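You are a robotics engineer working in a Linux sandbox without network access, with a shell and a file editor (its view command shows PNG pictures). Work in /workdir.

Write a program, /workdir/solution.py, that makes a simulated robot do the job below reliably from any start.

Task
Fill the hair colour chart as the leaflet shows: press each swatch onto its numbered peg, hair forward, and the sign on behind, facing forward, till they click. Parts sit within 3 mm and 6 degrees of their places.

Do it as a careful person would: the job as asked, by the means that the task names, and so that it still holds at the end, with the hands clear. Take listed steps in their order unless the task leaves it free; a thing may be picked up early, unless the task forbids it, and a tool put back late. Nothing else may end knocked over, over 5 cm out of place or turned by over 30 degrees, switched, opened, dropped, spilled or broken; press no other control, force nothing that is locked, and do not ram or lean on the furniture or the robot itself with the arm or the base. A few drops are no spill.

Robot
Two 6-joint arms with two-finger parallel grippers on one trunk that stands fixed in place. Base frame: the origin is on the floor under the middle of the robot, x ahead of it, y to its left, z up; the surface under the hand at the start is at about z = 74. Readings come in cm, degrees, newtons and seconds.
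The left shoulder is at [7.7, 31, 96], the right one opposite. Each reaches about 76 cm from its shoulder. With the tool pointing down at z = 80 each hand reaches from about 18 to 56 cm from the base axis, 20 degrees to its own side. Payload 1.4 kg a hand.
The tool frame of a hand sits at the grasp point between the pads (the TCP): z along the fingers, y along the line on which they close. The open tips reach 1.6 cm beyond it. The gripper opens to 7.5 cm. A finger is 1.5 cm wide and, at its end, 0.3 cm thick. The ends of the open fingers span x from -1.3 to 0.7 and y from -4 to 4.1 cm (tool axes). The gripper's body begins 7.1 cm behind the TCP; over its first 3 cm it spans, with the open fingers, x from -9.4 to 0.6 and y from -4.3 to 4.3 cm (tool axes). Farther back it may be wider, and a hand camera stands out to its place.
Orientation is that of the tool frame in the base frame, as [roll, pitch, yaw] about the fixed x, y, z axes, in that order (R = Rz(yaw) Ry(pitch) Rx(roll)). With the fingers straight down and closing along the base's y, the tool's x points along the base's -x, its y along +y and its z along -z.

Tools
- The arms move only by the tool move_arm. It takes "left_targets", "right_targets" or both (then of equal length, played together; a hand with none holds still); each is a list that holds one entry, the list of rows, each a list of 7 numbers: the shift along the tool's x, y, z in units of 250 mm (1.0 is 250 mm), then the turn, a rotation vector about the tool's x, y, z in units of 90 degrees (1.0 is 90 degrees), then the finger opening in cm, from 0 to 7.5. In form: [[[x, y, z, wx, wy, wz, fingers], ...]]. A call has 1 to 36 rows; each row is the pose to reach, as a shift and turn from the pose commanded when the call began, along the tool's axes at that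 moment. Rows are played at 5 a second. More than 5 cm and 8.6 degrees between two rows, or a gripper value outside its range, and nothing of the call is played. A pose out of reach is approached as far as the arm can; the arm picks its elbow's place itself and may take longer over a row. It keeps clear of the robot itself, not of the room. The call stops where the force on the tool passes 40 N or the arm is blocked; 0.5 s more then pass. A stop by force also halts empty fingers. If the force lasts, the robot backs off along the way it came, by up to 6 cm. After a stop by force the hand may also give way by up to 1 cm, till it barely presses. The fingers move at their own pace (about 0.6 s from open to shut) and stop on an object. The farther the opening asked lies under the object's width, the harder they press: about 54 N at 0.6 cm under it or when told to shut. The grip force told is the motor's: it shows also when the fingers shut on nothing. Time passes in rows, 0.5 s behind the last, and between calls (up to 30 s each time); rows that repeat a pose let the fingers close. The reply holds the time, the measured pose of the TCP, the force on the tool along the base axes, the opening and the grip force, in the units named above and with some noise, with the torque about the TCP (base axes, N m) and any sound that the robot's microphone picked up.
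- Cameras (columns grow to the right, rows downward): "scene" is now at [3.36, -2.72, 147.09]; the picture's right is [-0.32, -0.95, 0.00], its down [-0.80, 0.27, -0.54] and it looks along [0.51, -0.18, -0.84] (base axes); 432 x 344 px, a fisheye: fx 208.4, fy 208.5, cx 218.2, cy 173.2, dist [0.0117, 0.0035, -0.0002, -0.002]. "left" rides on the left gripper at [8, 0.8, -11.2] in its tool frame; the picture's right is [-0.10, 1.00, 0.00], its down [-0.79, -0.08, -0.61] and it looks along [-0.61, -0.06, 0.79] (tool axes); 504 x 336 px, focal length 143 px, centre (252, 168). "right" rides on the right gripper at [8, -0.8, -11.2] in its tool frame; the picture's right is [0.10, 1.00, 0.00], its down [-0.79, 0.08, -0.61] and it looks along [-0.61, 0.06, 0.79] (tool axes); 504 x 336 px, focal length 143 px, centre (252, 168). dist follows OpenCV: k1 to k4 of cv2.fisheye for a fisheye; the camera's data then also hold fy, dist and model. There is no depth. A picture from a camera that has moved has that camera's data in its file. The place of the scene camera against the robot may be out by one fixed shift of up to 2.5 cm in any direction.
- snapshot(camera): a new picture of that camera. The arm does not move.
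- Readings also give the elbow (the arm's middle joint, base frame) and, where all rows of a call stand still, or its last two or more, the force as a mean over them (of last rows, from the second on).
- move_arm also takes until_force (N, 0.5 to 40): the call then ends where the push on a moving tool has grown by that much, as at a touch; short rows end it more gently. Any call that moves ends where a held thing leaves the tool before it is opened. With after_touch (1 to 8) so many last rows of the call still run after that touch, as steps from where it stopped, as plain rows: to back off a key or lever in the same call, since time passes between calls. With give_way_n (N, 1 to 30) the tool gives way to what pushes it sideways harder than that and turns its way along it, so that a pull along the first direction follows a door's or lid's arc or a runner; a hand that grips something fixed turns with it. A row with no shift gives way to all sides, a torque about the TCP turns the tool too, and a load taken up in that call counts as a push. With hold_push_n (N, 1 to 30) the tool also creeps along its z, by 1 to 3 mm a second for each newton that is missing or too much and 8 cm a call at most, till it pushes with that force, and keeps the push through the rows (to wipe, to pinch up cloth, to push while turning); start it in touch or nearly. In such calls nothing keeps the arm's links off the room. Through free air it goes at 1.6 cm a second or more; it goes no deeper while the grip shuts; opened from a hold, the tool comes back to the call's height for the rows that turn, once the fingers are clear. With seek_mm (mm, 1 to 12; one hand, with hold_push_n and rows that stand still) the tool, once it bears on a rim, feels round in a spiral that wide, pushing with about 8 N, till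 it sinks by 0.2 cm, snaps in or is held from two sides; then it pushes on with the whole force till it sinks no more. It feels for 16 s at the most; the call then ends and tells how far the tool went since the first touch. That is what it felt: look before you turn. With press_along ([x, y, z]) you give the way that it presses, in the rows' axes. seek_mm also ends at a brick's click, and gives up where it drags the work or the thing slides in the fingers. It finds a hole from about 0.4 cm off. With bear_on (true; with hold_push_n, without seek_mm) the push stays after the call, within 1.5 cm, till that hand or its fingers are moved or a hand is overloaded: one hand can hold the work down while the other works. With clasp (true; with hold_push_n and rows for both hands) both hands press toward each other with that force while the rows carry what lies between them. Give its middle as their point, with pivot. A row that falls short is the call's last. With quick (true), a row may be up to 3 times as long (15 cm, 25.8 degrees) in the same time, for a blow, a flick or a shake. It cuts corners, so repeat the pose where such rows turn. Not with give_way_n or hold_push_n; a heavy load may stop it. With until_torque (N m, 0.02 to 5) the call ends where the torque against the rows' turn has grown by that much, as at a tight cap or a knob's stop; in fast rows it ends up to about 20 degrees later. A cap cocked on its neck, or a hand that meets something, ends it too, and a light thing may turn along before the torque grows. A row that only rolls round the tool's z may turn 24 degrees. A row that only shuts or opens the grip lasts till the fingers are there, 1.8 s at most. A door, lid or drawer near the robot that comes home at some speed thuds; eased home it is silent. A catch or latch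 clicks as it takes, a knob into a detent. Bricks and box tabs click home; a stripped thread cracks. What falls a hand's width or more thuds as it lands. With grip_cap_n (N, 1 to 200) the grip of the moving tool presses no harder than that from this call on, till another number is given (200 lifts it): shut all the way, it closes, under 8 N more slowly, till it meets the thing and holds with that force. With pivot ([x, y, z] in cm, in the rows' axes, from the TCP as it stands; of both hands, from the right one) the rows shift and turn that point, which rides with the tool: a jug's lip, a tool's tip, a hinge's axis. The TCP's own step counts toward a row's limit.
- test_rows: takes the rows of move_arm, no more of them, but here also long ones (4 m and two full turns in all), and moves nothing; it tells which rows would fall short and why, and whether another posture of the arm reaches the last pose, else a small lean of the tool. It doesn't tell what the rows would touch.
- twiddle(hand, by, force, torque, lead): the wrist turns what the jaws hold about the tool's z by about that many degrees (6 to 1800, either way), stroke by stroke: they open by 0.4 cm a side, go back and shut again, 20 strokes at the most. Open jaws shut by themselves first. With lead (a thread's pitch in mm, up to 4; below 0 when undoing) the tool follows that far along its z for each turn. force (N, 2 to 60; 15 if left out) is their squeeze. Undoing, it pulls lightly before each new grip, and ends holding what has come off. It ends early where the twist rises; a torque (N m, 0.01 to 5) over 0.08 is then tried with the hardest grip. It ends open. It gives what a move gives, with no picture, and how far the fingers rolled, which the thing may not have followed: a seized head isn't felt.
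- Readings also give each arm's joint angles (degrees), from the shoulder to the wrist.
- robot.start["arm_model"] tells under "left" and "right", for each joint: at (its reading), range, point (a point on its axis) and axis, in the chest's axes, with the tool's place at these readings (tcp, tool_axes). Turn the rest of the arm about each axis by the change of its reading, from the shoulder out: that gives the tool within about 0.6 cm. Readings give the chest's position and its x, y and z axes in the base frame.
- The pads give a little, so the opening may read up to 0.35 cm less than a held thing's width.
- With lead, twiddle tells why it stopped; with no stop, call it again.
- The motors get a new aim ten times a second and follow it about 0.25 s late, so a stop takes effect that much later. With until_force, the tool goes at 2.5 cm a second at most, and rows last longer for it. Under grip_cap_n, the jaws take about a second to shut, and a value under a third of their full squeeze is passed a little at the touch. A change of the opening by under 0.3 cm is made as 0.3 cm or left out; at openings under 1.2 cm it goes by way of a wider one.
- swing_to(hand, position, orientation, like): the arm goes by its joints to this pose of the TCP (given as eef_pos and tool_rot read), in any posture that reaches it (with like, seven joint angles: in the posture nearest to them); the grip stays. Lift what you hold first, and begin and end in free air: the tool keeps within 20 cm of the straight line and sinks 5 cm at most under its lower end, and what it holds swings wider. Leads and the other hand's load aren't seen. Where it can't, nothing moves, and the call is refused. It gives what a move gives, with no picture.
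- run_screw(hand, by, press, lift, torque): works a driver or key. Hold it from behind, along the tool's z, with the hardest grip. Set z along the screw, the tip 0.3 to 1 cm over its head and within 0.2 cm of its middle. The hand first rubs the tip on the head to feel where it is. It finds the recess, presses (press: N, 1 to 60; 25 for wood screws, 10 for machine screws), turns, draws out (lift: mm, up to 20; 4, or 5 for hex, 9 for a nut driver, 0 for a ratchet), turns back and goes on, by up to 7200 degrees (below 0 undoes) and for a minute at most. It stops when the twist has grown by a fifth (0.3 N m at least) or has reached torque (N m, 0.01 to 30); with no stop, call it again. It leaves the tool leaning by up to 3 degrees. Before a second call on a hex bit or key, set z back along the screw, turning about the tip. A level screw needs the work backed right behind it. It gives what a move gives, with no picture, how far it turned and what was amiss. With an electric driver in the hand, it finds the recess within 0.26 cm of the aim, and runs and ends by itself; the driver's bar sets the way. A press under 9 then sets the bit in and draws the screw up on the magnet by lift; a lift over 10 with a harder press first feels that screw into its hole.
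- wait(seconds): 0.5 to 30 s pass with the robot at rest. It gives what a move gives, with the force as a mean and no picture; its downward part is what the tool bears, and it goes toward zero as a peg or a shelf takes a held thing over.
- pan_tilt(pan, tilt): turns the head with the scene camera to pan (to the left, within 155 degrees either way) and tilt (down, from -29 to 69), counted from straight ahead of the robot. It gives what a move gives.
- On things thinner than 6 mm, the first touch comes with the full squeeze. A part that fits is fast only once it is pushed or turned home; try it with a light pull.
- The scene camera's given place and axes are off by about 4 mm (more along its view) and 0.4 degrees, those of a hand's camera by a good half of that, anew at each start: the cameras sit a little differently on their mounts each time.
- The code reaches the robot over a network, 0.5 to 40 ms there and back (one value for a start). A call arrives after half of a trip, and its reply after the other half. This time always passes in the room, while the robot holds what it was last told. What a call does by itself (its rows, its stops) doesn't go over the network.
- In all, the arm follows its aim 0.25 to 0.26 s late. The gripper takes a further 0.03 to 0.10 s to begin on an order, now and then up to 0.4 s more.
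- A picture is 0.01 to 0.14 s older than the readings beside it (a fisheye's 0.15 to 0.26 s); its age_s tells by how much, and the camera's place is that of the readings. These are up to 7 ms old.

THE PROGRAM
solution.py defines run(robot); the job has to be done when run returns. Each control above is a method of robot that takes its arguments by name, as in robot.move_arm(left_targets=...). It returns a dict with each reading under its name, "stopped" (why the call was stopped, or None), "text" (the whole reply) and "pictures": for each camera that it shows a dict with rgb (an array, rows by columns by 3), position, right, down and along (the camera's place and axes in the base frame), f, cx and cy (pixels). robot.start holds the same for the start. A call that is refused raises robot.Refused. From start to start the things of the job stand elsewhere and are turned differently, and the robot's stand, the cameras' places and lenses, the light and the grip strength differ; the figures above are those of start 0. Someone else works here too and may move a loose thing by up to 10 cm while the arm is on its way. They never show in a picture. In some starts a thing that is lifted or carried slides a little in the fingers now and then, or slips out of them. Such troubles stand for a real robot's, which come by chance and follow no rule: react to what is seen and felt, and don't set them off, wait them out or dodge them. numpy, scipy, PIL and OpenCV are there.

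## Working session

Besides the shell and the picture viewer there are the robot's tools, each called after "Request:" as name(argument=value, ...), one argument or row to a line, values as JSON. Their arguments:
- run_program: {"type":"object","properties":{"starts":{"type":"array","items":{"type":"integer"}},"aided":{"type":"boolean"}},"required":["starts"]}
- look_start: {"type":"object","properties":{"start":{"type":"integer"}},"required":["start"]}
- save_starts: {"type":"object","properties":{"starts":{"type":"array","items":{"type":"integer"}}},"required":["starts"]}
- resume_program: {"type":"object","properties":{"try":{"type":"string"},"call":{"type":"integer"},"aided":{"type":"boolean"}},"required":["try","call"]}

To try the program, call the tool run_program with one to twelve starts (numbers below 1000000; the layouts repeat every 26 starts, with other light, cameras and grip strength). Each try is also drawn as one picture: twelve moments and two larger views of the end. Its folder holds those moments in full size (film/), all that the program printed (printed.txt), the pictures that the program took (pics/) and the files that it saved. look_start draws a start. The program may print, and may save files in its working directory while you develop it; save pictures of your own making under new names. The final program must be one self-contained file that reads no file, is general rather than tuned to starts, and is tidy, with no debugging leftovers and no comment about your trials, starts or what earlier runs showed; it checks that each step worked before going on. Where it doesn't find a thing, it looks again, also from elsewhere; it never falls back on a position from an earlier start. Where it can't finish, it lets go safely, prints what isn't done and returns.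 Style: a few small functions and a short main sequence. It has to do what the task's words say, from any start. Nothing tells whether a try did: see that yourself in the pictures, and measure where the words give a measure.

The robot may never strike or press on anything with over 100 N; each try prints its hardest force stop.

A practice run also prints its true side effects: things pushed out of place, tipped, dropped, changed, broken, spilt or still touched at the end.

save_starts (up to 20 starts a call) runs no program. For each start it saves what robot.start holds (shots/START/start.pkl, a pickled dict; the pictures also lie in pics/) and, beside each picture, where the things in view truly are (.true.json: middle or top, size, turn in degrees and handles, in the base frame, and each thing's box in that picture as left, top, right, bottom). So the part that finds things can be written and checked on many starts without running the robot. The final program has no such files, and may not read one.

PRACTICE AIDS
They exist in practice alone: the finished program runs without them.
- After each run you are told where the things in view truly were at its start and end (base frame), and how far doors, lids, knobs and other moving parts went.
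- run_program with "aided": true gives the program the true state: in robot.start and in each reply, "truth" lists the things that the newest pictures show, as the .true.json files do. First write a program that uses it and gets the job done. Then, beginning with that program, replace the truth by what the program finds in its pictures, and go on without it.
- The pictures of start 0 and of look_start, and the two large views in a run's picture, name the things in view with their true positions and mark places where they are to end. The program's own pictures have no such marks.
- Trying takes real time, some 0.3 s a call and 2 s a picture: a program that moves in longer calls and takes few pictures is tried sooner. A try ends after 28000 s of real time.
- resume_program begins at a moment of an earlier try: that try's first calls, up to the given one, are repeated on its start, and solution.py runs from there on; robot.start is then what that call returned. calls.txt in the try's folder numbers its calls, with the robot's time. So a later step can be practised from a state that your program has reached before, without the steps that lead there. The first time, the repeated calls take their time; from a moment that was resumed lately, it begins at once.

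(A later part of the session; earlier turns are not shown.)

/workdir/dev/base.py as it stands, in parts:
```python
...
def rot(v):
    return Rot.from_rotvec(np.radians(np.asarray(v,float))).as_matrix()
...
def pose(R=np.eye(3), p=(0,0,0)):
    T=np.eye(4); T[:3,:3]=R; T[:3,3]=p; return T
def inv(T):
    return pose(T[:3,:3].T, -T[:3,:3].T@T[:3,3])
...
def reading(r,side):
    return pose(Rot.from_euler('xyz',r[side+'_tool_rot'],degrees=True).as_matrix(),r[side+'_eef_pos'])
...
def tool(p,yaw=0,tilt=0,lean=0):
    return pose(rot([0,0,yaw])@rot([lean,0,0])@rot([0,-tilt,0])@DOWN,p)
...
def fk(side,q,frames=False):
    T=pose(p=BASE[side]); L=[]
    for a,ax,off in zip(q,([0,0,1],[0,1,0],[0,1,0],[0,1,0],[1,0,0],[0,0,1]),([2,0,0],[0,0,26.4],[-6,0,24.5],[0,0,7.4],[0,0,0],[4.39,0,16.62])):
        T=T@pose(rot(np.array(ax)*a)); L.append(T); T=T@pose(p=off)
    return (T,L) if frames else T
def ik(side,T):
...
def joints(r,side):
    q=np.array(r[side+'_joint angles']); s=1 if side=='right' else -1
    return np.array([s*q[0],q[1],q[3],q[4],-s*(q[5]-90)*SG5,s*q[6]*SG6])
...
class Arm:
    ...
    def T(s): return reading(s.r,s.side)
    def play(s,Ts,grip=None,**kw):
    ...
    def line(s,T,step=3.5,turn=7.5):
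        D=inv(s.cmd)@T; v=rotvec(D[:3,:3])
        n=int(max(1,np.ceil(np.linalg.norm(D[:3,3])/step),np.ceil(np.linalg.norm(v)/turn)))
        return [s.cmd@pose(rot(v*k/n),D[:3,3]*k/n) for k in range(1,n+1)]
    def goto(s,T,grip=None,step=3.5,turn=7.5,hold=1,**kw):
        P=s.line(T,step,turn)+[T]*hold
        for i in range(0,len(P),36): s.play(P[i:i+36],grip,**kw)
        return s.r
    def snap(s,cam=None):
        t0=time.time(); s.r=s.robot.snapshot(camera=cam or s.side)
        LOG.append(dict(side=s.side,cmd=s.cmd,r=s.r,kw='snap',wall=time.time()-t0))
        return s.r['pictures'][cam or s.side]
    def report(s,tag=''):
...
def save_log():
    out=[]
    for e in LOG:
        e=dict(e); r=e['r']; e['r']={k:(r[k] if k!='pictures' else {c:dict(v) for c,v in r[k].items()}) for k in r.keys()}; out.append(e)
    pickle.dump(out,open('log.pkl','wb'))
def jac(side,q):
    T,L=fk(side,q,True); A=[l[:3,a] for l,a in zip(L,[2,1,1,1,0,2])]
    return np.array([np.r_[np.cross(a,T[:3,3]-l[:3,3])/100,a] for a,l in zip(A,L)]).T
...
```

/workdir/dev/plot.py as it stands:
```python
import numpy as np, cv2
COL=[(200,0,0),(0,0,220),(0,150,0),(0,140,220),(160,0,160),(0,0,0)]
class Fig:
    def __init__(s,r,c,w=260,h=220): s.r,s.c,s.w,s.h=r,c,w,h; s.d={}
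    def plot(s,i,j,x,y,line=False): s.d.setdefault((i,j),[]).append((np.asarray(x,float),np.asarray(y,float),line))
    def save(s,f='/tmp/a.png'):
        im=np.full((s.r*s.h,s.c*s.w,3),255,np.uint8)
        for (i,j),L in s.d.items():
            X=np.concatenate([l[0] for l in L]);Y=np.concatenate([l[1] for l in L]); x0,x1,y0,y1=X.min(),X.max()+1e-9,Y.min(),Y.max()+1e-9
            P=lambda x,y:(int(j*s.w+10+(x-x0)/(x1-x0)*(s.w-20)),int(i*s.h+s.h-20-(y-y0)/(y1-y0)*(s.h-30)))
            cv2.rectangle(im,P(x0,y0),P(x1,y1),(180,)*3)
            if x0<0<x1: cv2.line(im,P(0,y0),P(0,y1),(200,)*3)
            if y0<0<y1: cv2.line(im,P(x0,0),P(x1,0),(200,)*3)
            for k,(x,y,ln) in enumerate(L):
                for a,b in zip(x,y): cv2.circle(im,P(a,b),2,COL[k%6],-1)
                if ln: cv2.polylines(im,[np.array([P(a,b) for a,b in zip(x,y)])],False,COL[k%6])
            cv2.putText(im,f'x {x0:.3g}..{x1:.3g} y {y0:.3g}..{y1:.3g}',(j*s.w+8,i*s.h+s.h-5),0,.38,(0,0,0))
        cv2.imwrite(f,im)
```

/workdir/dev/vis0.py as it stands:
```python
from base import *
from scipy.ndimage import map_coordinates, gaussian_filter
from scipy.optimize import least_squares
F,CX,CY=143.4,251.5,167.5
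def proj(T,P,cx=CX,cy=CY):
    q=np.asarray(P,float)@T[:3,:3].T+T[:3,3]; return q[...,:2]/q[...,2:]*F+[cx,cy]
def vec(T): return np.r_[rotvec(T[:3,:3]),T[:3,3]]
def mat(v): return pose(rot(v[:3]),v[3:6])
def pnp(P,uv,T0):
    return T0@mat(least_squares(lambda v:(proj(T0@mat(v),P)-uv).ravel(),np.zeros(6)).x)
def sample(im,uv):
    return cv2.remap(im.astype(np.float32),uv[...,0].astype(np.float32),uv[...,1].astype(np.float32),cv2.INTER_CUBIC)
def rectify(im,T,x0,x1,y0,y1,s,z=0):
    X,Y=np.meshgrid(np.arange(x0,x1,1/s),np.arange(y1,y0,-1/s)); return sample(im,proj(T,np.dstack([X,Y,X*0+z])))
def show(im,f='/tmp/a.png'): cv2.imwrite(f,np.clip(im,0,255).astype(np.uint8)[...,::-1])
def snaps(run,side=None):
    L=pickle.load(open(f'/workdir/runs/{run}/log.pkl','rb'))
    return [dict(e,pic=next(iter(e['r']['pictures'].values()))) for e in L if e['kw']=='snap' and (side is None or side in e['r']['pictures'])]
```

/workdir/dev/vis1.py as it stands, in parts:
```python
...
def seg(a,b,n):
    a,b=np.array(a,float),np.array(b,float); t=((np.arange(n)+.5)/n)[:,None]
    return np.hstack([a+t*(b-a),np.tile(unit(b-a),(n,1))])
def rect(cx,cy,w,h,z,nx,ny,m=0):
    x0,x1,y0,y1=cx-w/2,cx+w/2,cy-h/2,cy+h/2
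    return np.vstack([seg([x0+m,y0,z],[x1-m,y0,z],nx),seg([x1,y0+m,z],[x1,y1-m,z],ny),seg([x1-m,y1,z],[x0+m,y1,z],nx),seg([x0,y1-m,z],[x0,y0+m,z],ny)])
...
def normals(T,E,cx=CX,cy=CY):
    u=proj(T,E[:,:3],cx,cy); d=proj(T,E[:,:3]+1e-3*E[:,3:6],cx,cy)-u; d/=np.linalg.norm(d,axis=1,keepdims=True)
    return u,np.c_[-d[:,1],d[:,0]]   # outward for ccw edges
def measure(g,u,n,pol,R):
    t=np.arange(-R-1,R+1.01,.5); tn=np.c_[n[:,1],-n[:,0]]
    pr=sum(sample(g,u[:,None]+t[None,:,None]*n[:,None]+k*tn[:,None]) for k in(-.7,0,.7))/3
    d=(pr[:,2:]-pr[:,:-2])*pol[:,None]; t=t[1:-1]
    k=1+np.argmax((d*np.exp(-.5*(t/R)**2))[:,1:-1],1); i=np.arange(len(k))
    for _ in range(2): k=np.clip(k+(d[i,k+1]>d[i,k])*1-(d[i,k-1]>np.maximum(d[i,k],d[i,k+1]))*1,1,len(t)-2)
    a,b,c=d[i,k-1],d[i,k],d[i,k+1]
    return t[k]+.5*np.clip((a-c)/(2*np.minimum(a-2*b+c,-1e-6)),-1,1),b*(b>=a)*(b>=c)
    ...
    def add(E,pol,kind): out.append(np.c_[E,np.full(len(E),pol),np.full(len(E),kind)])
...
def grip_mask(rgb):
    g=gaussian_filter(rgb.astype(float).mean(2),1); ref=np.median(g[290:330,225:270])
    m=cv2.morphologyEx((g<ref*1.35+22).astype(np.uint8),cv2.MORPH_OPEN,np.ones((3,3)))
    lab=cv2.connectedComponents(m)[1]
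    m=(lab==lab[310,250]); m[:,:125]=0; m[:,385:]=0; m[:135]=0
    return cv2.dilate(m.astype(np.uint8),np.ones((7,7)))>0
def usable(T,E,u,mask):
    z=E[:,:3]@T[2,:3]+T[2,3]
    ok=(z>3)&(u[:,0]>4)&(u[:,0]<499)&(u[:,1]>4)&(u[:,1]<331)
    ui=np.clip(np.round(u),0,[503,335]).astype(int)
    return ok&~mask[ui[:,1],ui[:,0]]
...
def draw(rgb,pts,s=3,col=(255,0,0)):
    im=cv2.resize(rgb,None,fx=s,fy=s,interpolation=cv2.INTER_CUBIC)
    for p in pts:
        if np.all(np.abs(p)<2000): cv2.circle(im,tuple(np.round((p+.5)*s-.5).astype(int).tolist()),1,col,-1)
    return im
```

View /tmp/a.png

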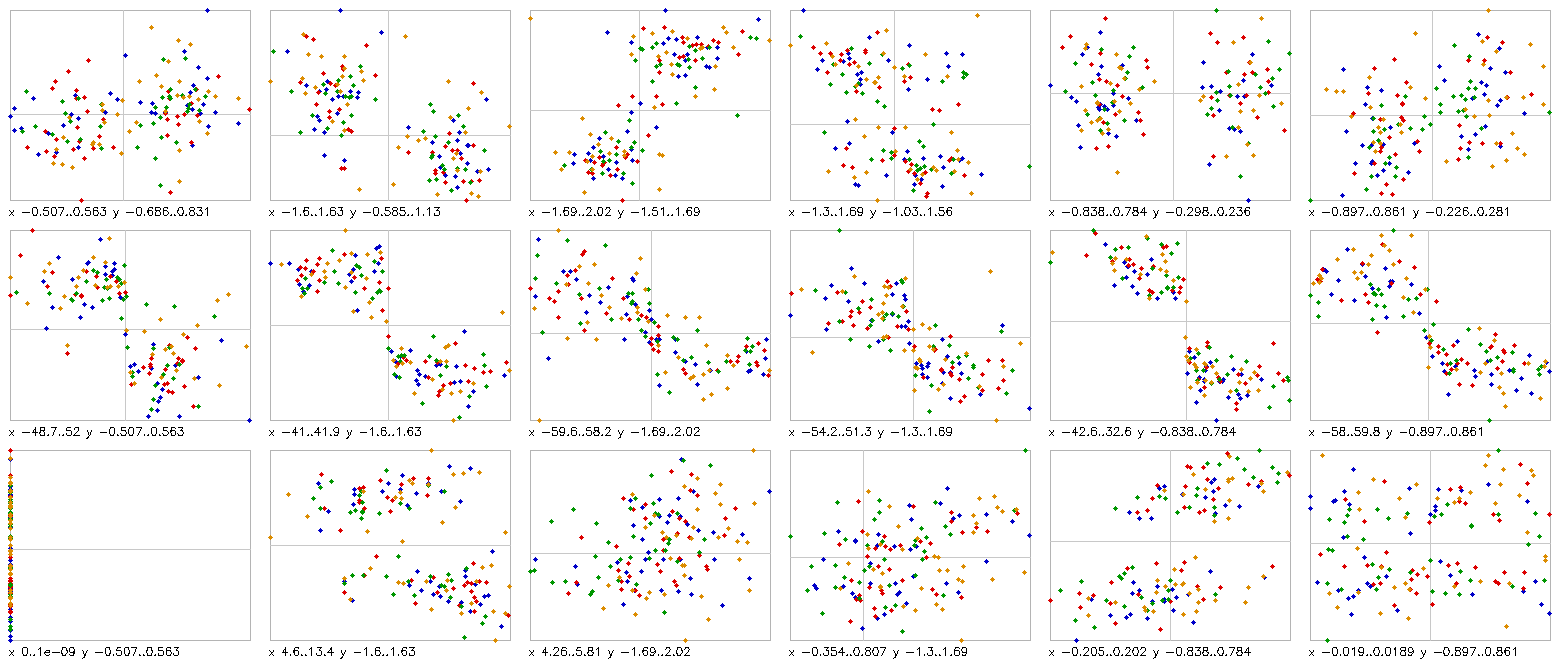

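```bash
cd /workdir/dev; cat > ex3.py <<'E'
def run(robot):
    for s,sg in(('left',1),('right',-1)):
        a=Arm(robot,s)
        a.goto(tool([44,sg*15,84],-sg*10,10)); q0=ik(s,a.cmd)[0]
        for d in list(np.arange(0,3.1,.25))+list(np.arange(2.75,-1.6,-.25))+[-1.5]*3+list(np.arange(-1.25,2,.25)):
            a.play([fk(s,q0+d*np.array([.5,1,-1,1,1,1]))])
        for d in(0,2,0,3,-1,2,-2,2):
            a.play([fk(s,q0+d*np.array([.5,1,-1,1,1,1]))])
        a.goto(tool([24,sg*48,96]))
    save_log()
E
cat base.py ex3.py > ../solution.py
```

```text
(no output)
```

Request:
run_program(
  starts=[2],
  aided=true,
)

```text
start 2: the program ran to its end; ended at 92 s after 114 calls; force stops 0; side effects: none; picture: runs/007_start2/film.png
truly, at the start (base frame, cm): colour chart board middle [50.9, -0.9, 75.1], turned -90.0 degrees; rose pink hair swatch middle [39.4, 21.1, 74.9], turned -21.0 degrees; copper hair swatch middle [44.8, 28.4, 74.9], turned -92.0 degrees; teal hair swatch middle [41.6, 36.6, 74.9], turned -91.0 degrees; platinum hair swatch middle [52.6, 20.5, 74.9], turned 82.0 degrees; cherry red hair swatch middle [58.9, 26.4, 74.9], turned 92.0 degrees; black hair swatch middle [59.3, 37.2, 74.9], turned -68.0 degrees; moss green hair swatch middle [39.1, -21.0, 74.9], turned -101.0 degrees; golden hair swatch middle [41.2, -27.1, 74.9], turned -99.0 degrees; violet hair swatch middle [47.1, -38.9, 74.9], turned -64.0 degrees; chestnut hair swatch middle [59.9, -20.0, 74.9], turned -83.0 degrees; ink blue hair swatch middle [63.0, -28.3, 74.9], turned -107.0 degrees; slate grey hair swatch middle [52.2, -28.2, 74.9], turned -70.0 degrees; hair colour sign middle [79.1, -22.3, 77.4], turned -76.0 degrees
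truly, at the end (base frame, cm): colour chart board middle [50.9, -0.9, 75.1], turned -90.0 degrees; rose pink hair swatch middle [39.4, 21.1, 74.9], turned -21.0 degrees; copper hair swatch middle [44.8, 28.4, 74.9], turned -92.0 degrees; teal hair swatch middle [41.6, 36.6, 74.9], turned -91.0 degrees; platinum hair swatch middle [52.6, 20.5, 74.9], turned 82.0 degrees; cherry red hair swatch middle [58.9, 26.4, 74.9], turned 92.0 degrees; black hair swatch middle [59.3, 37.2, 74.9], turned -68.0 degrees; moss green hair swatch middle [39.1, -21.0, 74.9], turned -101.0 degrees; golden hair swatch middle [41.2, -27.1, 74.9], turned -99.0 degrees; violet hair swatch middle [47.1, -38.9, 74.9], turned -64.0 degrees; chestnut hair swatch middle [59.9, -20.0, 74.9], turned -83.0 degrees; ink blue hair swatch middle [63.0, -28.3, 74.9], turned -107.0 degrees; slate grey hair swatch middle [52.2, -28.2, 74.9], turned -70.0 degrees; hair colour sign middle [79.1, -22.3, 77.4], turned -76.0 degrees
```

```bash
cd /workdir/dev; cat > /tmp/t.py <<'E'
import sys; sys.path.insert(0,'/workdir/dev')
from base import *
from plot import Fig
fg=Fig(3,6)
L=pickle.load(open(f'/workdir/runs/007_start2/log.pkl','rb'))
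for i,side in enumerate(('left','right')):
    M=[e for e in L if e['side']==side][:-1]
    q=np.array([ik(side,reading(e['r'],side))[0] for e in M]); c=np.array([ik(side,e['cmd'])[0] for e in M])
    q2=np.array([joints(e['r'],side) for e in M]); print((q-q2).std(0))
    W=np.array([np.r_[e['r'][side+'_force'],e['r'][side+'_torque']] for e in M])
    tau=np.array([jac(side,a).T@w for a,w in zip(q,W)])
    for j in range(6):
        fg.plot(i,j,c[:-8,j]-c[0,j],q[:-8,j]-c[0,j],True); fg.plot(i,j,c[-8:,j]-c[0,j],q[-8:,j]-c[0,j])
        fg.plot(2,j,(q-c)[:,j],tau[:,j])
    print(np.c_[q-c,W][::3])
fg.save()
E
python3 /tmp/t.py
```

```text
[0.03 0.04 0.07 0.06 0.04 0.04]
[[ 0.31 -1.4   1.65 -0.56  0.54  0.51 -3.4   2.1   0.2  -0.02  0.02 -0.04]
 [ 0.04 -1.09  1.16 -0.66 -0.02 -0.01 -2.4   2.   -0.1  -0.01 -0.03 -0.01]
 [-0.04 -0.98  0.91 -0.61 -0.48 -0.4  -2.3   1.3   1.    0.05 -0.02  0.05]
 [-0.25 -0.98  0.87 -0.49 -0.7  -0.61 -3.1   0.5  -0.4   0.03  0.01  0.04]
 [-0.19 -0.93  0.81 -0.57 -0.39 -0.35 -2.5   0.7   0.1   0.02 -0.03  0.04]
 [ 0.03 -0.26  0.09  0.22 -0.02  0.18 -1.2   0.5   0.3   0.02 -0.02  0.  ]
 [ 0.17  0.53 -0.36  0.28  0.29  0.31 -0.2  -0.8  -0.2  -0.05  0.02 -0.03]
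 [ 0.34  0.97 -0.63  0.53  0.58  0.36  2.3   0.   -0.1  -0.02  0.05 -0.04]
 [ 0.31  0.78 -0.29  0.27  0.34  0.24  2.    0.6  -0.5   0.01  0.04 -0.02]
 [ 0.16  0.88 -0.43  0.39  0.3   0.1   4.7  -1.9  -0.9   0.02  0.04 -0.03]
 [ 0.29  0.9  -0.35  0.39  0.83  0.44  1.9  -1.   -0.3  -0.05  0.03 -0.01]
 [ 0.12  1.   -0.48  0.22  0.3   0.32  2.3  -1.6  -0.1  -0.01  0.01 -0.01]
 [-0.07  0.55 -0.02 -0.2  -0.19 -0.22  1.2  -0.8  -0.6  -0.02  0.    0.  ]
 [-0.19 -0.27  0.86 -0.71 -0.48 -0.54  0.6  -0.6  -0.6   0.02 -0.02  0.05]
 [-0.17 -0.68  0.56 -0.23 -0.2  -0.13 -5.1   2.3   0.7  -0.02 -0.04 -0.02]
 [-0.29 -0.79  0.85 -0.64 -0.47 -0.44 -3.6   1.1  -0.7   0.01 -0.04  0.03]
 [ 0.24  1.06 -0.82  0.54  0.21  0.31  2.   -0.3   0.5  -0.02  0.03 -0.07]
 [-0.43 -1.15  1.15 -0.75 -0.51 -0.62 -3.3   0.1   0.1   0.04 -0.06  0.07]
 [ 0.36  0.94 -0.27  0.54  0.43  0.51  3.7  -1.5  -0.5  -0.03  0.05 -0.05]]
[0.03 0.05 0.06 0.06 0.04 0.04]
[[-0.04 -0.72  0.71  0.24 -0.39 -0.23 -3.   -1.3  -0.5   0.03  0.03  0.02]
 [-0.23 -0.55  0.36 -0.13 -0.62 -0.38 -1.8  -0.3   0.6   0.01  0.02  0.04]
 [-0.31 -0.71  0.81 -0.61 -0.63 -0.33 -2.4  -1.    0.1   0.02  0.02  0.01]
 [-0.14 -0.59  0.4  -0.24 -0.43 -0.41 -1.4  -0.2   0.3  -0.02  0.05  0.03]
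 [-0.31 -0.51  0.45 -0.25 -0.24 -0.32 -2.7  -1.5  -1.1   0.02  0.03  0.02]
 [-0.05 -0.2  -0.    0.13 -0.07  0.06  1.6   0.7   0.1   0.01  0.03 -0.02]
 [ 0.05  0.45 -0.48  0.37  0.24  0.03  2.9   1.2   0.2  -0.03  0.02 -0.02]
 [ 0.27  1.18 -0.85  0.72  0.42  0.32  2.7   2.    0.9  -0.02  0.01 -0.02]
 [ 0.25  1.08 -0.44  0.18  0.45  0.35  0.7   1.1  -0.8   0.   -0.02 -0.02]
 [ 0.19  1.   -0.44  0.34  0.43  0.56  2.7   1.7   0.5   0.   -0.01  0.  ]
 [ 0.37  0.87 -0.15 -0.03  0.42  0.59  2.8   1.6   0.3  -0.03  0.05 -0.01]
 [ 0.4   1.12 -0.37  0.19  0.66  0.74  1.2   1.2  -0.4  -0.02  0.05 -0.07]
 [ 0.15  0.62  0.14 -0.33  0.16  0.24  1.8   0.5  -0.2   0.   -0.02  0.  ]
 [-0.09 -0.13  0.85 -0.6  -0.44 -0.35 -0.9  -0.6  -0.9   0.02 -0.03  0.01]
 [-0.18 -0.38  0.01  0.13 -0.22 -0.32 -4.8  -1.5  -0.6   0.04 -0.02  0.03]
 [-0.27 -0.73  0.61 -0.35 -0.46 -0.47 -2.   -1.4   0.4   0.04 -0.02  0.05]
 [ 0.37  0.87 -0.37  0.3   0.42  0.4   4.8   2.5  -0.6  -0.02  0.07  0.04]
 [-0.34 -0.72  0.56 -0.33 -0.32 -0.08 -2.5  -0.9   1.    0.01 -0.02  0.04]
 [ 0.37  0.91 -0.15  0.36  0.36  0.47  2.6   2.   -1.1  -0.02 -0.01 -0.02]]
```

View /tmp/a.png

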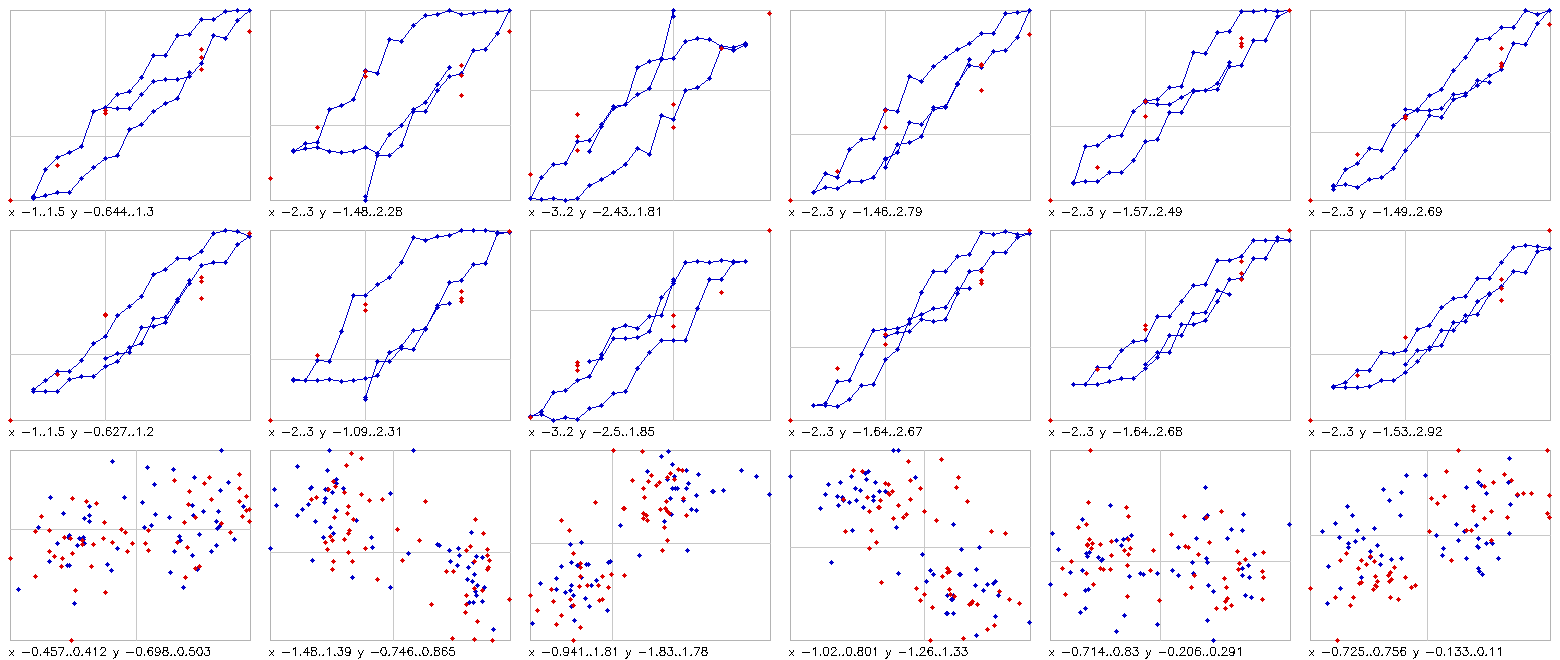

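```bash
cd /workdir/dev
python3 - <<'E'
from vis1 import *
ims=[]
def crop(p,c,r=42,s=4):
    x,y=int(c[0]),int(c[1]); im=cv2.copyMakeBorder(p,r,r,r,r,0)[y:y+2*r,x:x+2*r]; return cv2.resize(im,None,fx=s,fy=s,interpolation=cv2.INTER_CUBIC)[::-1,::-1]
P=snaps('005_start2','right')
for i,c in((4,(248,152)),(5,(200,105)),(5,(135,140)),(10,(300,62)),(2,(88,60))):
    ims.append(crop(P[i]['pic']['rgb'],c))
V=pickle.load(open('views.pkl','rb'))
for run in('006_start16','006_start23'):
  for side in ('left','right'):
    S=snaps(run,side)[5:]; vs=[v for v in V if v['run']==run and v['side']==side]; C=[]
    L=pickle.load(open(f'/workdir/runs/{run}/log.pkl','rb'))
    import json; tr=json.load(open(f"/workdir/shots/{run[9:]}/pics/000_scene.true.json"))['things']
    for e,v in zip(S,vs):
        T=v['T']@inv(v['B'])
        for t in tr:
            if 'swatch' not in t['name']: continue
            p=np.array(t['centre'])+rot([0,0,t['yaw']])@[0,1.5,0]; u=proj(T,p); z=(T@np.r_[p,1])[2]
            if z>5 and 60<u[0]<440 and 40<u[1]<130: C.append((z+abs(u[0]-250)*.03,t['name'],e,u))
    C.sort(key=lambda c:c[0]); seen=set()
    for z,n,e,u in C:
        if n not in seen and len(seen)<3: seen.add(n); ims.append(crop(e['pic']['rgb'],u))
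ims=ims[:15]; show(np.vstack([np.hstack(ims[i:i+5]) for i in range(0,15,5)]))
E
```

```text
(no output)
```

View /tmp/a.png

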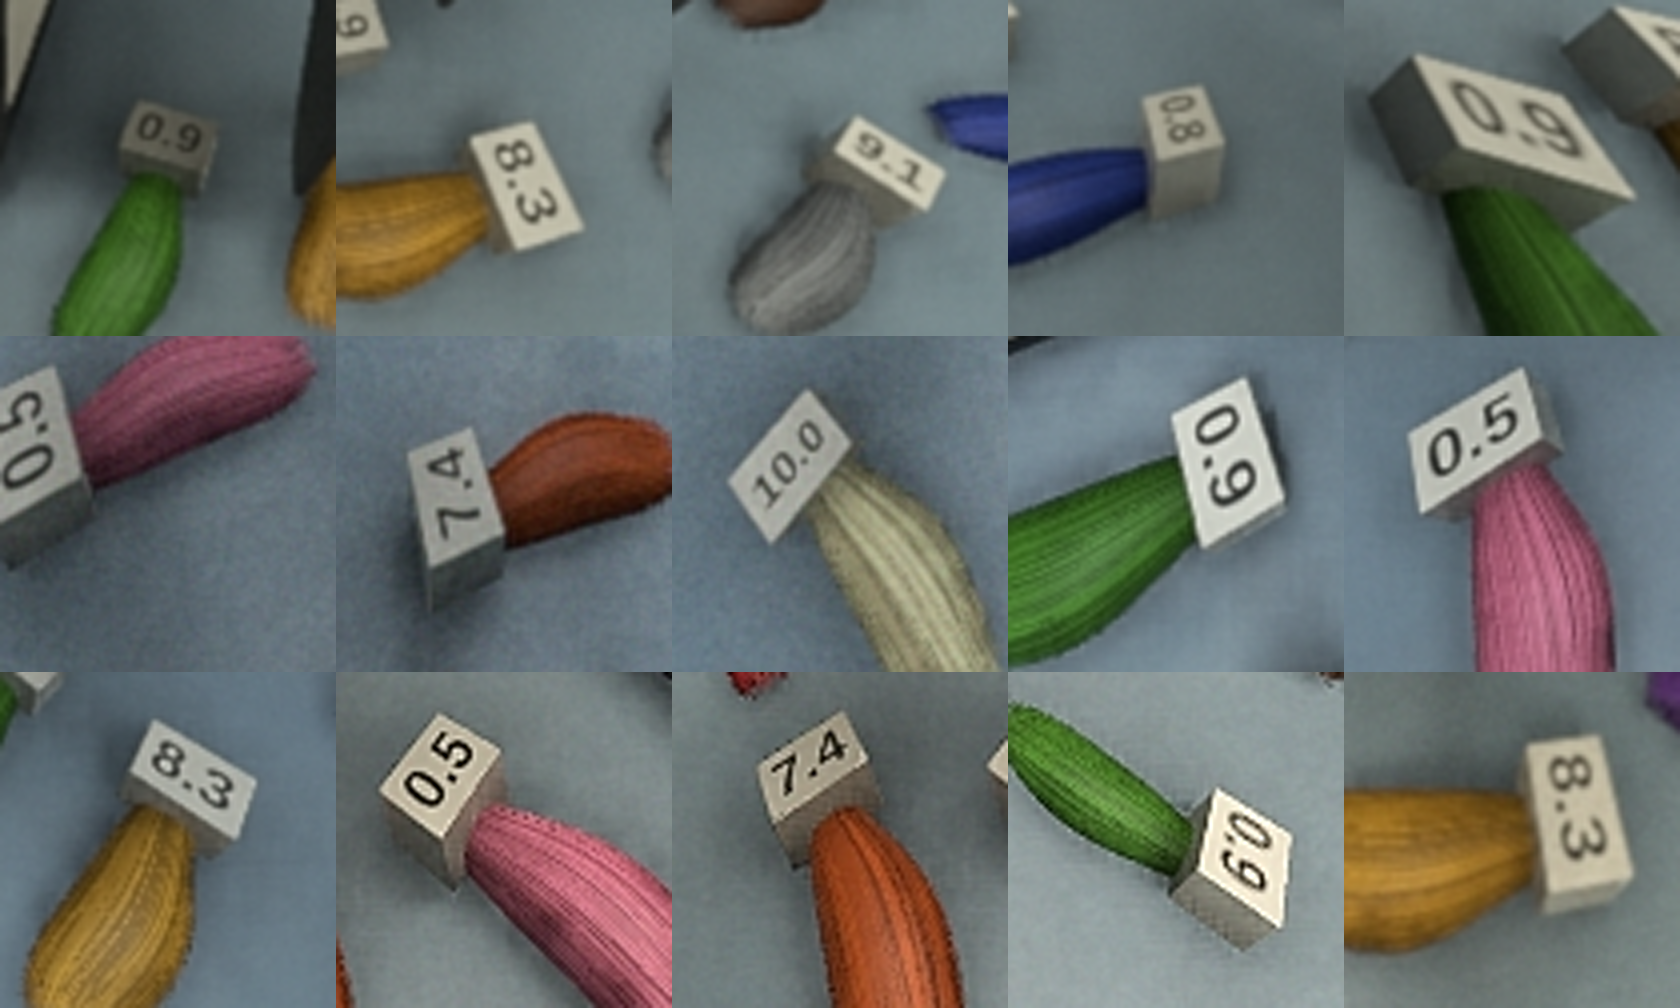

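```bash
cd /workdir/dev; cat > clipfit.py <<'E'
from vis1 import *
import json
V=pickle.load(open('views.pkl','rb'))
for run in('006_start16','006_start23'):
    tr=json.load(open(f"/workdir/shots/{run[9:]}/pics/000_scene.true.json"))['things']; W=[]
    for side in ('left','right'):
        for e,v in zip(snaps(run,side)[5:],[v for v in V if v['run']==run and v['side']==side]):
            if v['n']>330 and v['med']<.35:
                rgb=e['pic']['rgb']; W.append((v['T']@inv(v['B']),gaussian_filter(rgb.astype(float)@[.6,.3,.1],.5),grip_mask(rgb)))
    for t in tr:
        if 'swatch' not in t['name']: continue
        S=pose(rot([0,0,t['yaw']]),t['centre']); x=np.array([0,2.8,.9,0,2.8,1.8,0])
        def E(x):
            e=rect(0,0,x[4],x[5],0,8,5,.25); R=rot([0,0,x[3]]); return np.c_[e[:,:3]@R.T+x[:3],e[:,3:]@R.T]
        U=[]
        for T,g,m in W:
            c=(T@S@[0,2.8,.9,1]); u,n=normals(T@S,E(x))
            if 8<c[2]<22 and usable(T@S,E(x),u,m).all() and (inv(T@S)[:3,3]-[0,2.8,.9])[2]>.55*np.linalg.norm(c[:3]): U.append((T@S,g))
        if len(U)<6: continue
        for R in(6,4,3,2,2):
            M=[]
            for T,g in U:
                u,n=normals(T,E(x)); d,s=measure(g,u,n,-np.ones(len(u)),R); M.append((T,u+d[:,None]*n,n,s>4))
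            r=least_squares(lambda x:np.concatenate([(((proj(T,E(x)[:,:3])-m)*n).sum(1)+x[6])[ok] for T,m,n,ok in M]+[[x[6]*30]]),x,loss='cauchy',f_scale=R/4); x=r.x
        print(run,t['name'][:8],len(U),x,np.median(np.abs(r.fun)).round(2))
E
python3 clipfit.py; python3 - <<'E'
from vis1 import *
P=snaps('005_start2','right'); ims=[]
for i,c in((9,(262,98)),(8,(255,105)),(5,(55,215))):
    im=cv2.copyMakeBorder(P[i]['pic']['rgb'],90,90,90,90,0)[c[1]+40:c[1]+140,c[0]+10:c[0]+170]; ims.append(cv2.resize((im/255.)**.6*255,None,fx=5,fy=5,interpolation=cv2.INTER_CUBIC)[::-1,::-1])
im=snaps('005_start2','left')[3]['pic']['rgb'][60:160,70:230]; ims.append(cv2.resize((im/255.)**.6*255,None,fx=5,fy=5,interpolation=cv2.INTER_CUBIC)[::-1,::-1])
show(np.vstack([np.hstack(ims[:2]),np.hstack(ims[2:])]))
E
```

```text
006_start16 rose pin 22 [ 0.01  2.82  1.09 -0.    2.59  1.81  0.  ] 0.11
006_start16 copper h 6 [-0.01  2.78  1.11 -0.33  2.59  1.81  0.  ] 0.1
006_start16 platinum 6 [-0.06  2.81  1.1   0.33  2.6   1.81  0.  ] 0.1
006_start16 cherry r 6 [-0.06  2.77  1.08  0.23  2.59  1.83  0.  ] 0.08
006_start16 moss gre 12 [-0.04  2.87  1.06 -0.34  2.59  1.81  0.  ] 0.07
006_start16 golden h 7 [-0.08  2.85  1.04  0.23  2.6   1.81  0.  ] 0.09
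006_start16 ink blue 7 [-0.12  2.93  1.02  0.01  2.6   1.83  0.  ] 0.15
006_start23 rose pin 10 [-0.03  2.86  1.08  0.4   2.58  1.79  0.  ] 0.06
006_start23 moss gre 10 [-0.12  2.77  1.1   0.05  2.61  1.82  0.  ] 0.2
006_start23 golden h 10 [-0.14  2.84  1.09  0.34  2.62  1.83  0.  ] 0.21
006_start23 violet h 11 [-0.07  2.85  1.17  0.17  2.6   1.83  0.  ] 0.18
```

View /tmp/a.png

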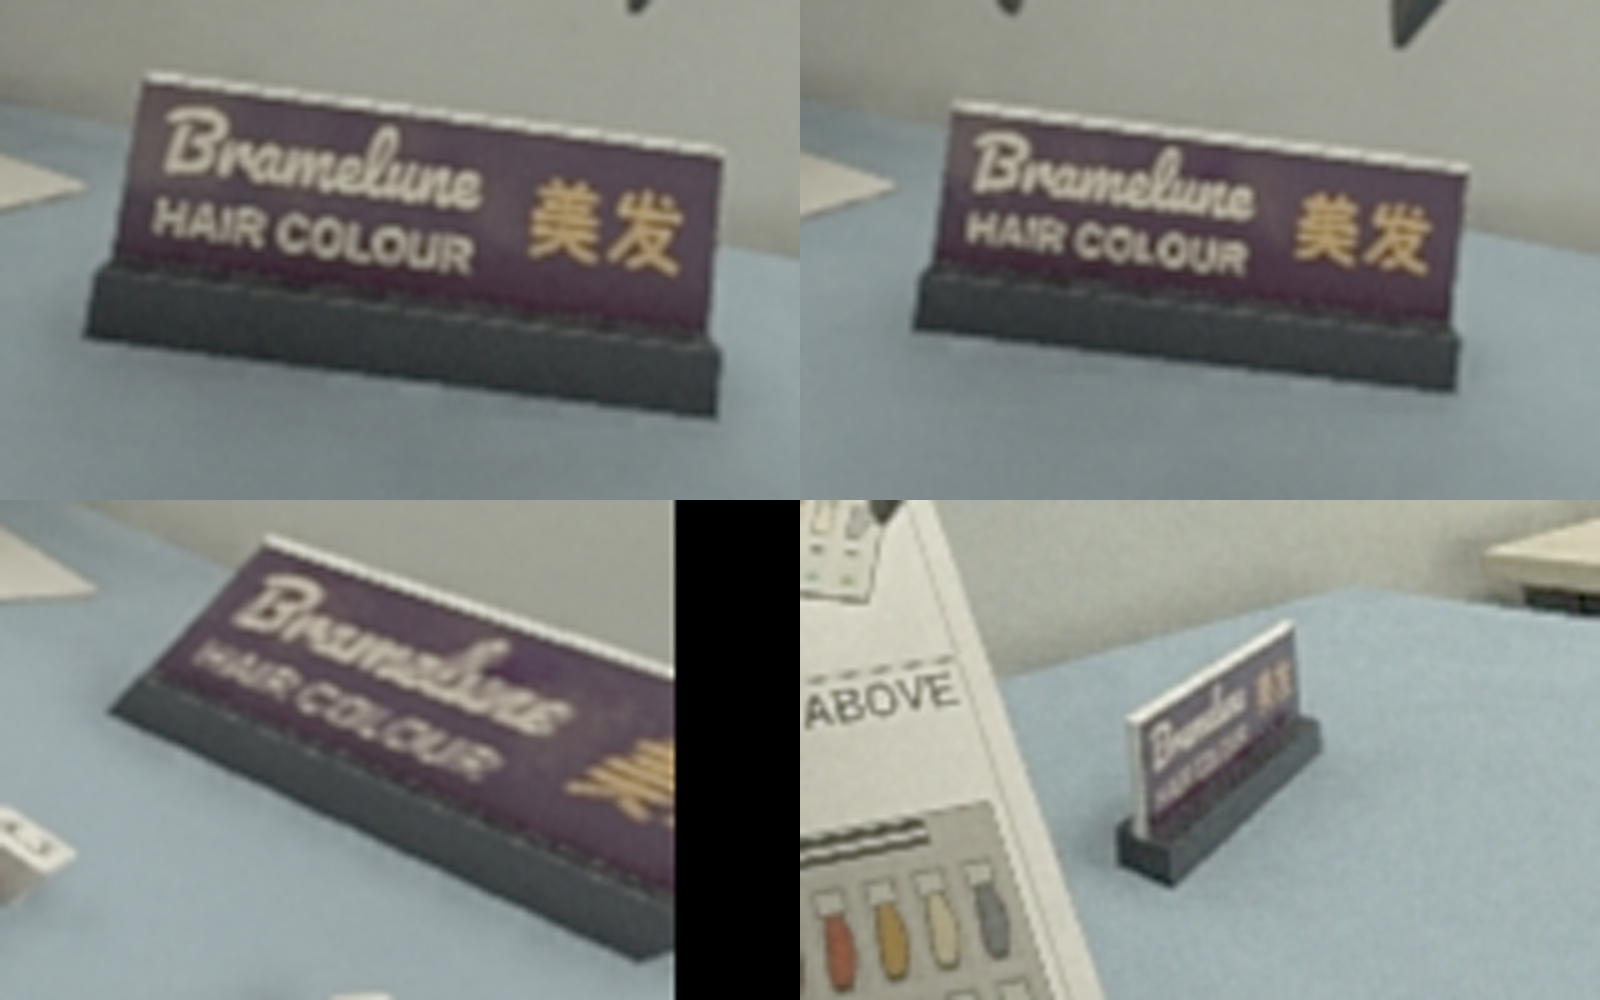

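```bash
cd /workdir/dev
python3 - <<'E'
from vis1 import *
ims=[]
for side in('left','right'):
  for e in [snaps('006_start16',side)[i] for i in (0,2,3)]:
    im=cv2.resize((e['pic']['rgb'][130:270,120:390]/255.)**.55*255,None,fx=2.2,fy=2.2,interpolation=cv2.INTER_CUBIC)
    for x in range(120,390,20): cv2.putText(im,str(x),(int((x-120+.5)*2.2),10),0,.3,(255,0,0)); cv2.line(im,(int((x-120+.5)*2.2),0),(int((x-120+.5)*2.2),20),(255,0,0))
    for y in range(140,270,20): cv2.putText(im,str(y),(0,int((y-130+.5)*2.2)),0,.3,(255,0,0)); cv2.line(im,(0,int((y-130+.5)*2.2)),(25,int((y-130+.5)*2.2)),(255,0,0))
    ims.append(im)
show(np.vstack([np.hstack(ims[:3]),np.hstack(ims[3:])]))
E
```

```text
(no output)
```

View /tmp/a.png

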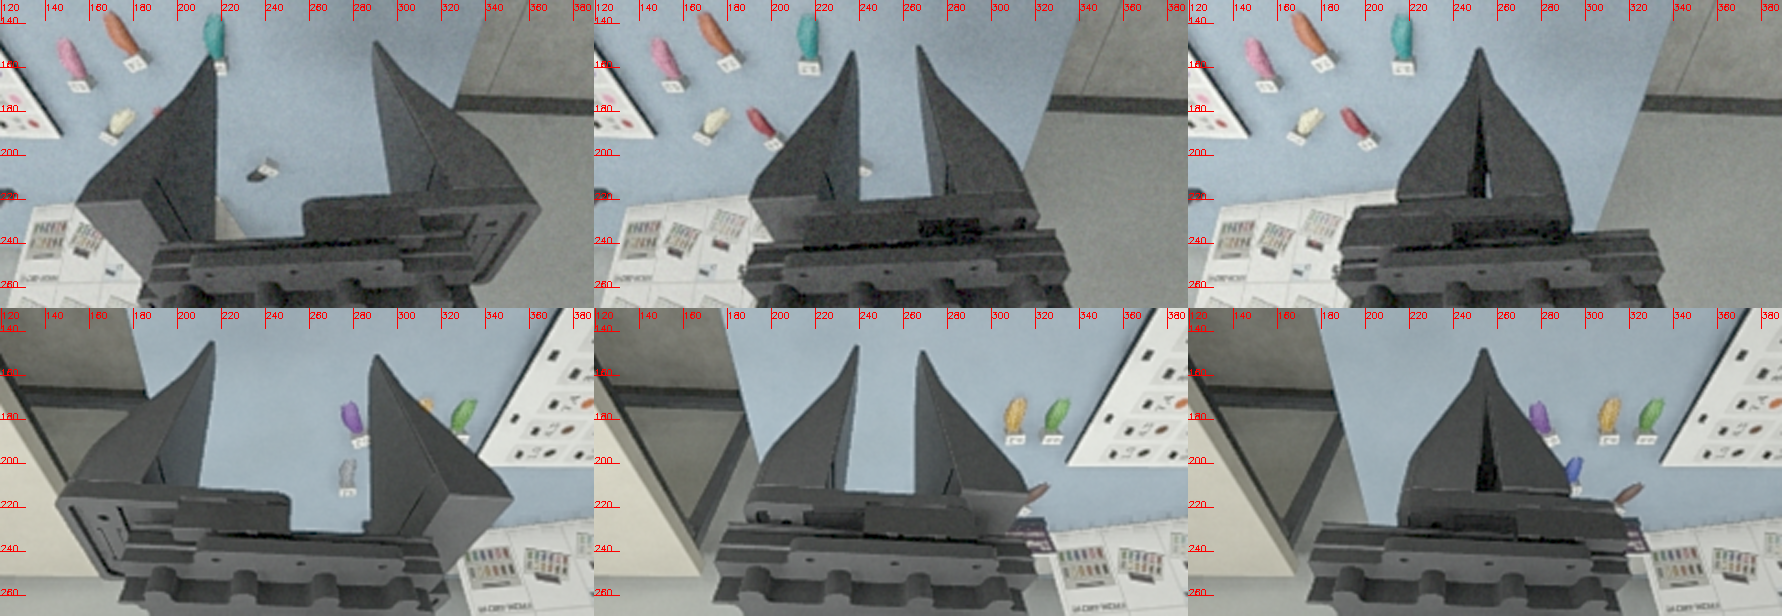

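```bash
cd /workdir/dev; cat > fingfit.py <<'E'
from vis1 import *
X={'left':mat(np.array([-28.47,-31.33,91.72,8,.79,-11.14])),'right':mat(np.array([-30.6,-27.71,81.05,7.98,-.78,-11.15]))}
def back(side,uv,z):
    d=X[side][:3,:3]@np.r_[(np.array(uv)-[CX,CY])/F,1]; o=X[side][:3,3]; return o+d*(z-o[2])/d[2]
def tri(side,uv1,w1,uv2,w2,sg):
    r=least_squares(lambda p:np.r_[proj(inv(X[side]),p+[0,sg*w1/2,0])-uv1,proj(inv(X[side]),p+[0,sg*w2/2,0])-uv2],[0,0,0.]); return r.x
print('tip',tri('right',[215.3,145],7.5,[253,148],0,-1),tri('right',[290.5,151],7.5,[255,148],0,1))
print('corner',tri('right',[352,215],7.5,[296,212],0,1),tri('left',[154,222],7.5,[211,219],0,-1))
print('kink',tri('right',[340,199],7.5,[287,195],0,1),tri('right',[304,170],7.5,[262,167],0,1))
print('innerend',tri('right',[208,212],7.5,[233,213],2.8,-1),tri('left',[297,218],7.5,[272,219],2.8,1))
cams=[]
for s in range(26):
    st=pickle.load(open(f'/workdir/shots/{s}/start.pkl','rb'))
    for side in X: cams.append((side,[(st['pictures'][side]['rgb'],7.5)]))
for run in('006_start16','006_start23'):
    for side in X: cams.append((side,[(e['pic']['rgb'],w) for e,w in zip(snaps(run,side)[:3],(7.5,5,2.8))]))
# model: inner line on pad plane, outer two lines
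def edges(p,w):
    I0,I1=[p[0],0,1.0],[p[1],0,-1.5]; O0,O1=[p[2],p[3],1.2],[p[4],p[5],-.2]; O2,O3=[p[6],p[7],-1.5],[p[8],p[9],-3.5]
    out=[]
    for sg in(1,-1):
        for a,b,n in((I0,I1,12),(O1,O0,8),(O3,O2,10)):
            a,b=[np.array([q[0],sg*(q[1]+w/2),q[2]]) for q in(a,b)]
            out.append(seg(a,b,n) if sg<0 else seg(b,a,n))
    return np.vstack(out)
p=np.array([-.9,-2.2,.5,.35,.2,.85,.2,1.3,.3,2.4]); D=np.zeros((len(cams),6))
G=[[gaussian_filter(im.astype(float).mean(2),.5) for im,w in ims] for s,ims in cams]
for it,R in enumerate((6,5,4,3,2,2)):
    H=np.eye(10)*1; b=np.zeros(10); med=[]
    for i,(side,ims) in enumerate(cams):
        M=[]
        for g,(im,w) in zip(G[i],ims):
            u,n=normals(inv(X[side]@mat(D[i])),edges(p,w)); t,s=measure(g,u,n,np.ones(len(u)),R); M.append((w,u+t[:,None]*n,n,s>6))
        res=lambda p,d:np.r_[np.concatenate([((proj(inv(X[side]@mat(d)),edges(p,w)[:,:3])-m)*n).sum(1)[ok] for w,m,n,ok in M]),d/[.25,.25,.25,.25,.25,.25]*.5]
        D[i]=least_squares(lambda d:res(p,d),D[i],loss='cauchy',f_scale=R/3).x
        r=res(p,D[i]); w=1/np.sqrt(1+(r/(R/3))**2); med.append(np.median(np.abs(r)))
        Jg=np.array([(res(p+1e-4*e,D[i])-r)/1e-4 for e in np.eye(10)]).T*w[:,None]; Jp=np.array([(res(p,D[i]+1e-4*e)-r)/1e-4 for e in np.eye(6)]).T*w[:,None]
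        Jg-=Jp@np.linalg.lstsq(Jp,Jg,rcond=None)[0]; H=H+Jg.T@Jg; b=b+Jg.T@(r*w)
    p=p-np.linalg.solve(H,b); print(p,np.median(med),D.mean(0),D.std(0))
print(D[-4:],np.sort(med)[-6:])
i=-3; side,ims=cams[i]; show(np.hstack([draw(im,proj(inv(X[side]@mat(D[i])),edges(p,w)[:,:3]))[400:700,420:1100] for im,w in (ims[0],ims[2])]))
E
python3 fingfit.py
```

```text
tip [0.74 0.09 1.44] [0.57 0.32 1.81]
corner [ 0.46  2.82 -5.65] [ 0.21 -2.52 -5.99]
kink [ 0.82  2.34 -4.62] [ 0.52  0.88 -1.26]
innerend [-3.96  0.03 -3.01] [-4.4   0.16 -3.34]
[-1.48 -3.1   1.2  -0.23  1.42 -0.11  0.21  1.71  0.22  2.82] 0.7609867567824716 [-0.28  0.04  0.06  0.09  0.41 -1.22] [1.68 0.11 1.29 0.2  0.58 1.24]
[-1.69 -3.62  1.08 -0.03  1.46 -0.15  0.34  1.78  0.39  2.76] 0.6206853081888093 [-0.16  0.    0.08  0.03  0.23 -0.56] [1.03 0.1  1.82 0.26 0.5  1.01]
[-1.8  -3.78  1.01 -0.01  1.42 -0.22  0.6   1.51  0.59  2.52] 0.4906892944501795 [-0.04 -0.   -0.01 -0.01  0.12 -0.45] [0.99 0.14 1.68 0.26 0.6  1.09]
[-1.94 -3.81  0.95 -0.02  1.45 -0.3   0.68  1.5   0.77  2.31] 0.41741169991954374 [ 0.27  0.02 -0.14 -0.04  0.09 -0.41] [1.16 0.83 1.91 0.35 0.63 1.04]
[-2.02 -3.72  0.99 -0.04  1.5  -0.33  0.75  1.43  0.9   2.13] 0.1910753439184676 [ 0.08  0.17 -0.12 -0.08  0.01 -0.33] [1.33 1.28 1.97 0.42 0.7  1.05]
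[-2.04 -3.65  1.03 -0.04  1.53 -0.35  0.78  1.41  0.98  2.02] 0.2048055006523638 [ 0.06  0.2  -0.2  -0.09 -0.01 -0.31] [0.9  1.22 2.2  0.4  0.67 1.03]
[[-0.01 -0.14  2.47  0.27 -0.71  1.12]
 [ 0.17  0.01  1.14 -0.19 -0.2  -0.65]
 [-0.26  0.09  0.03 -0.06 -0.52  0.59]
 [ 0.06 -0.03 -9.22  0.35 -1.48 -0.77]] [0.34 0.37 0.38 0.48 0.48 0.64]
```

View /tmp/a.png

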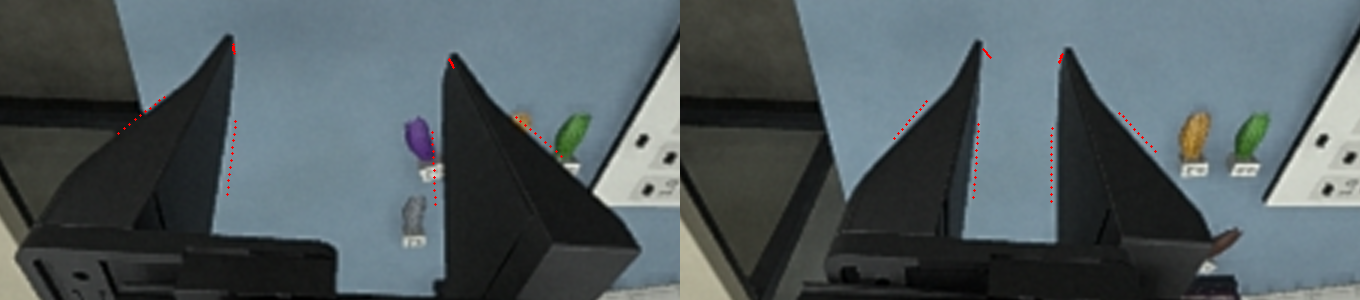

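```bash
cd /workdir/dev; sed -i 's/if sg<0 else seg/if sg>0 else seg/; s/^p=np.array(\[-.9.*\]); D=/p=np.array([-.9,-2.8,.6,.3,.6,.62,.6,1.0,.6,1.85]); D=/; s/H=np.eye(10)\*1;/H=np.diag([1,1,1e5,1,1e5,1,1e5,1,1e5,1.]);/' fingfit.py; python3 fingfit.py | tail -7
```

```text
[-0.97 -2.76  0.6   0.29  0.6   0.55  0.6   0.85  0.6   1.7 ] 0.07537816770071498 [-0.01  0.01  0.01 -0.05  0.05  0.06] [0.1  0.06 0.1  0.13 0.13 0.26]
[-0.97 -2.77  0.6   0.3   0.6   0.55  0.6   0.85  0.6   1.7 ] 0.07030577119331768 [-0.01  0.01  0.02 -0.05  0.05  0.07] [0.1  0.06 0.1  0.13 0.13 0.26]
[-0.98 -2.77  0.6   0.3   0.6   0.55  0.6   0.85  0.6   1.7 ] 0.06982848030688377 [-0.01  0.01  0.02 -0.05  0.05  0.07] [0.1  0.06 0.1  0.13 0.13 0.26]
[[ 0.13  0.1  -0.09 -0.14 -0.14 -0.12]
 [-0.2   0.14  0.13 -0.25  0.13 -0.24]
 [-0.2   0.17 -0.11 -0.09  0.05  0.38]
 [ 0.23  0.16 -0.01  0.05  0.07 -0.15]] [0.1  0.1  0.1  0.11 0.11 0.12]
```

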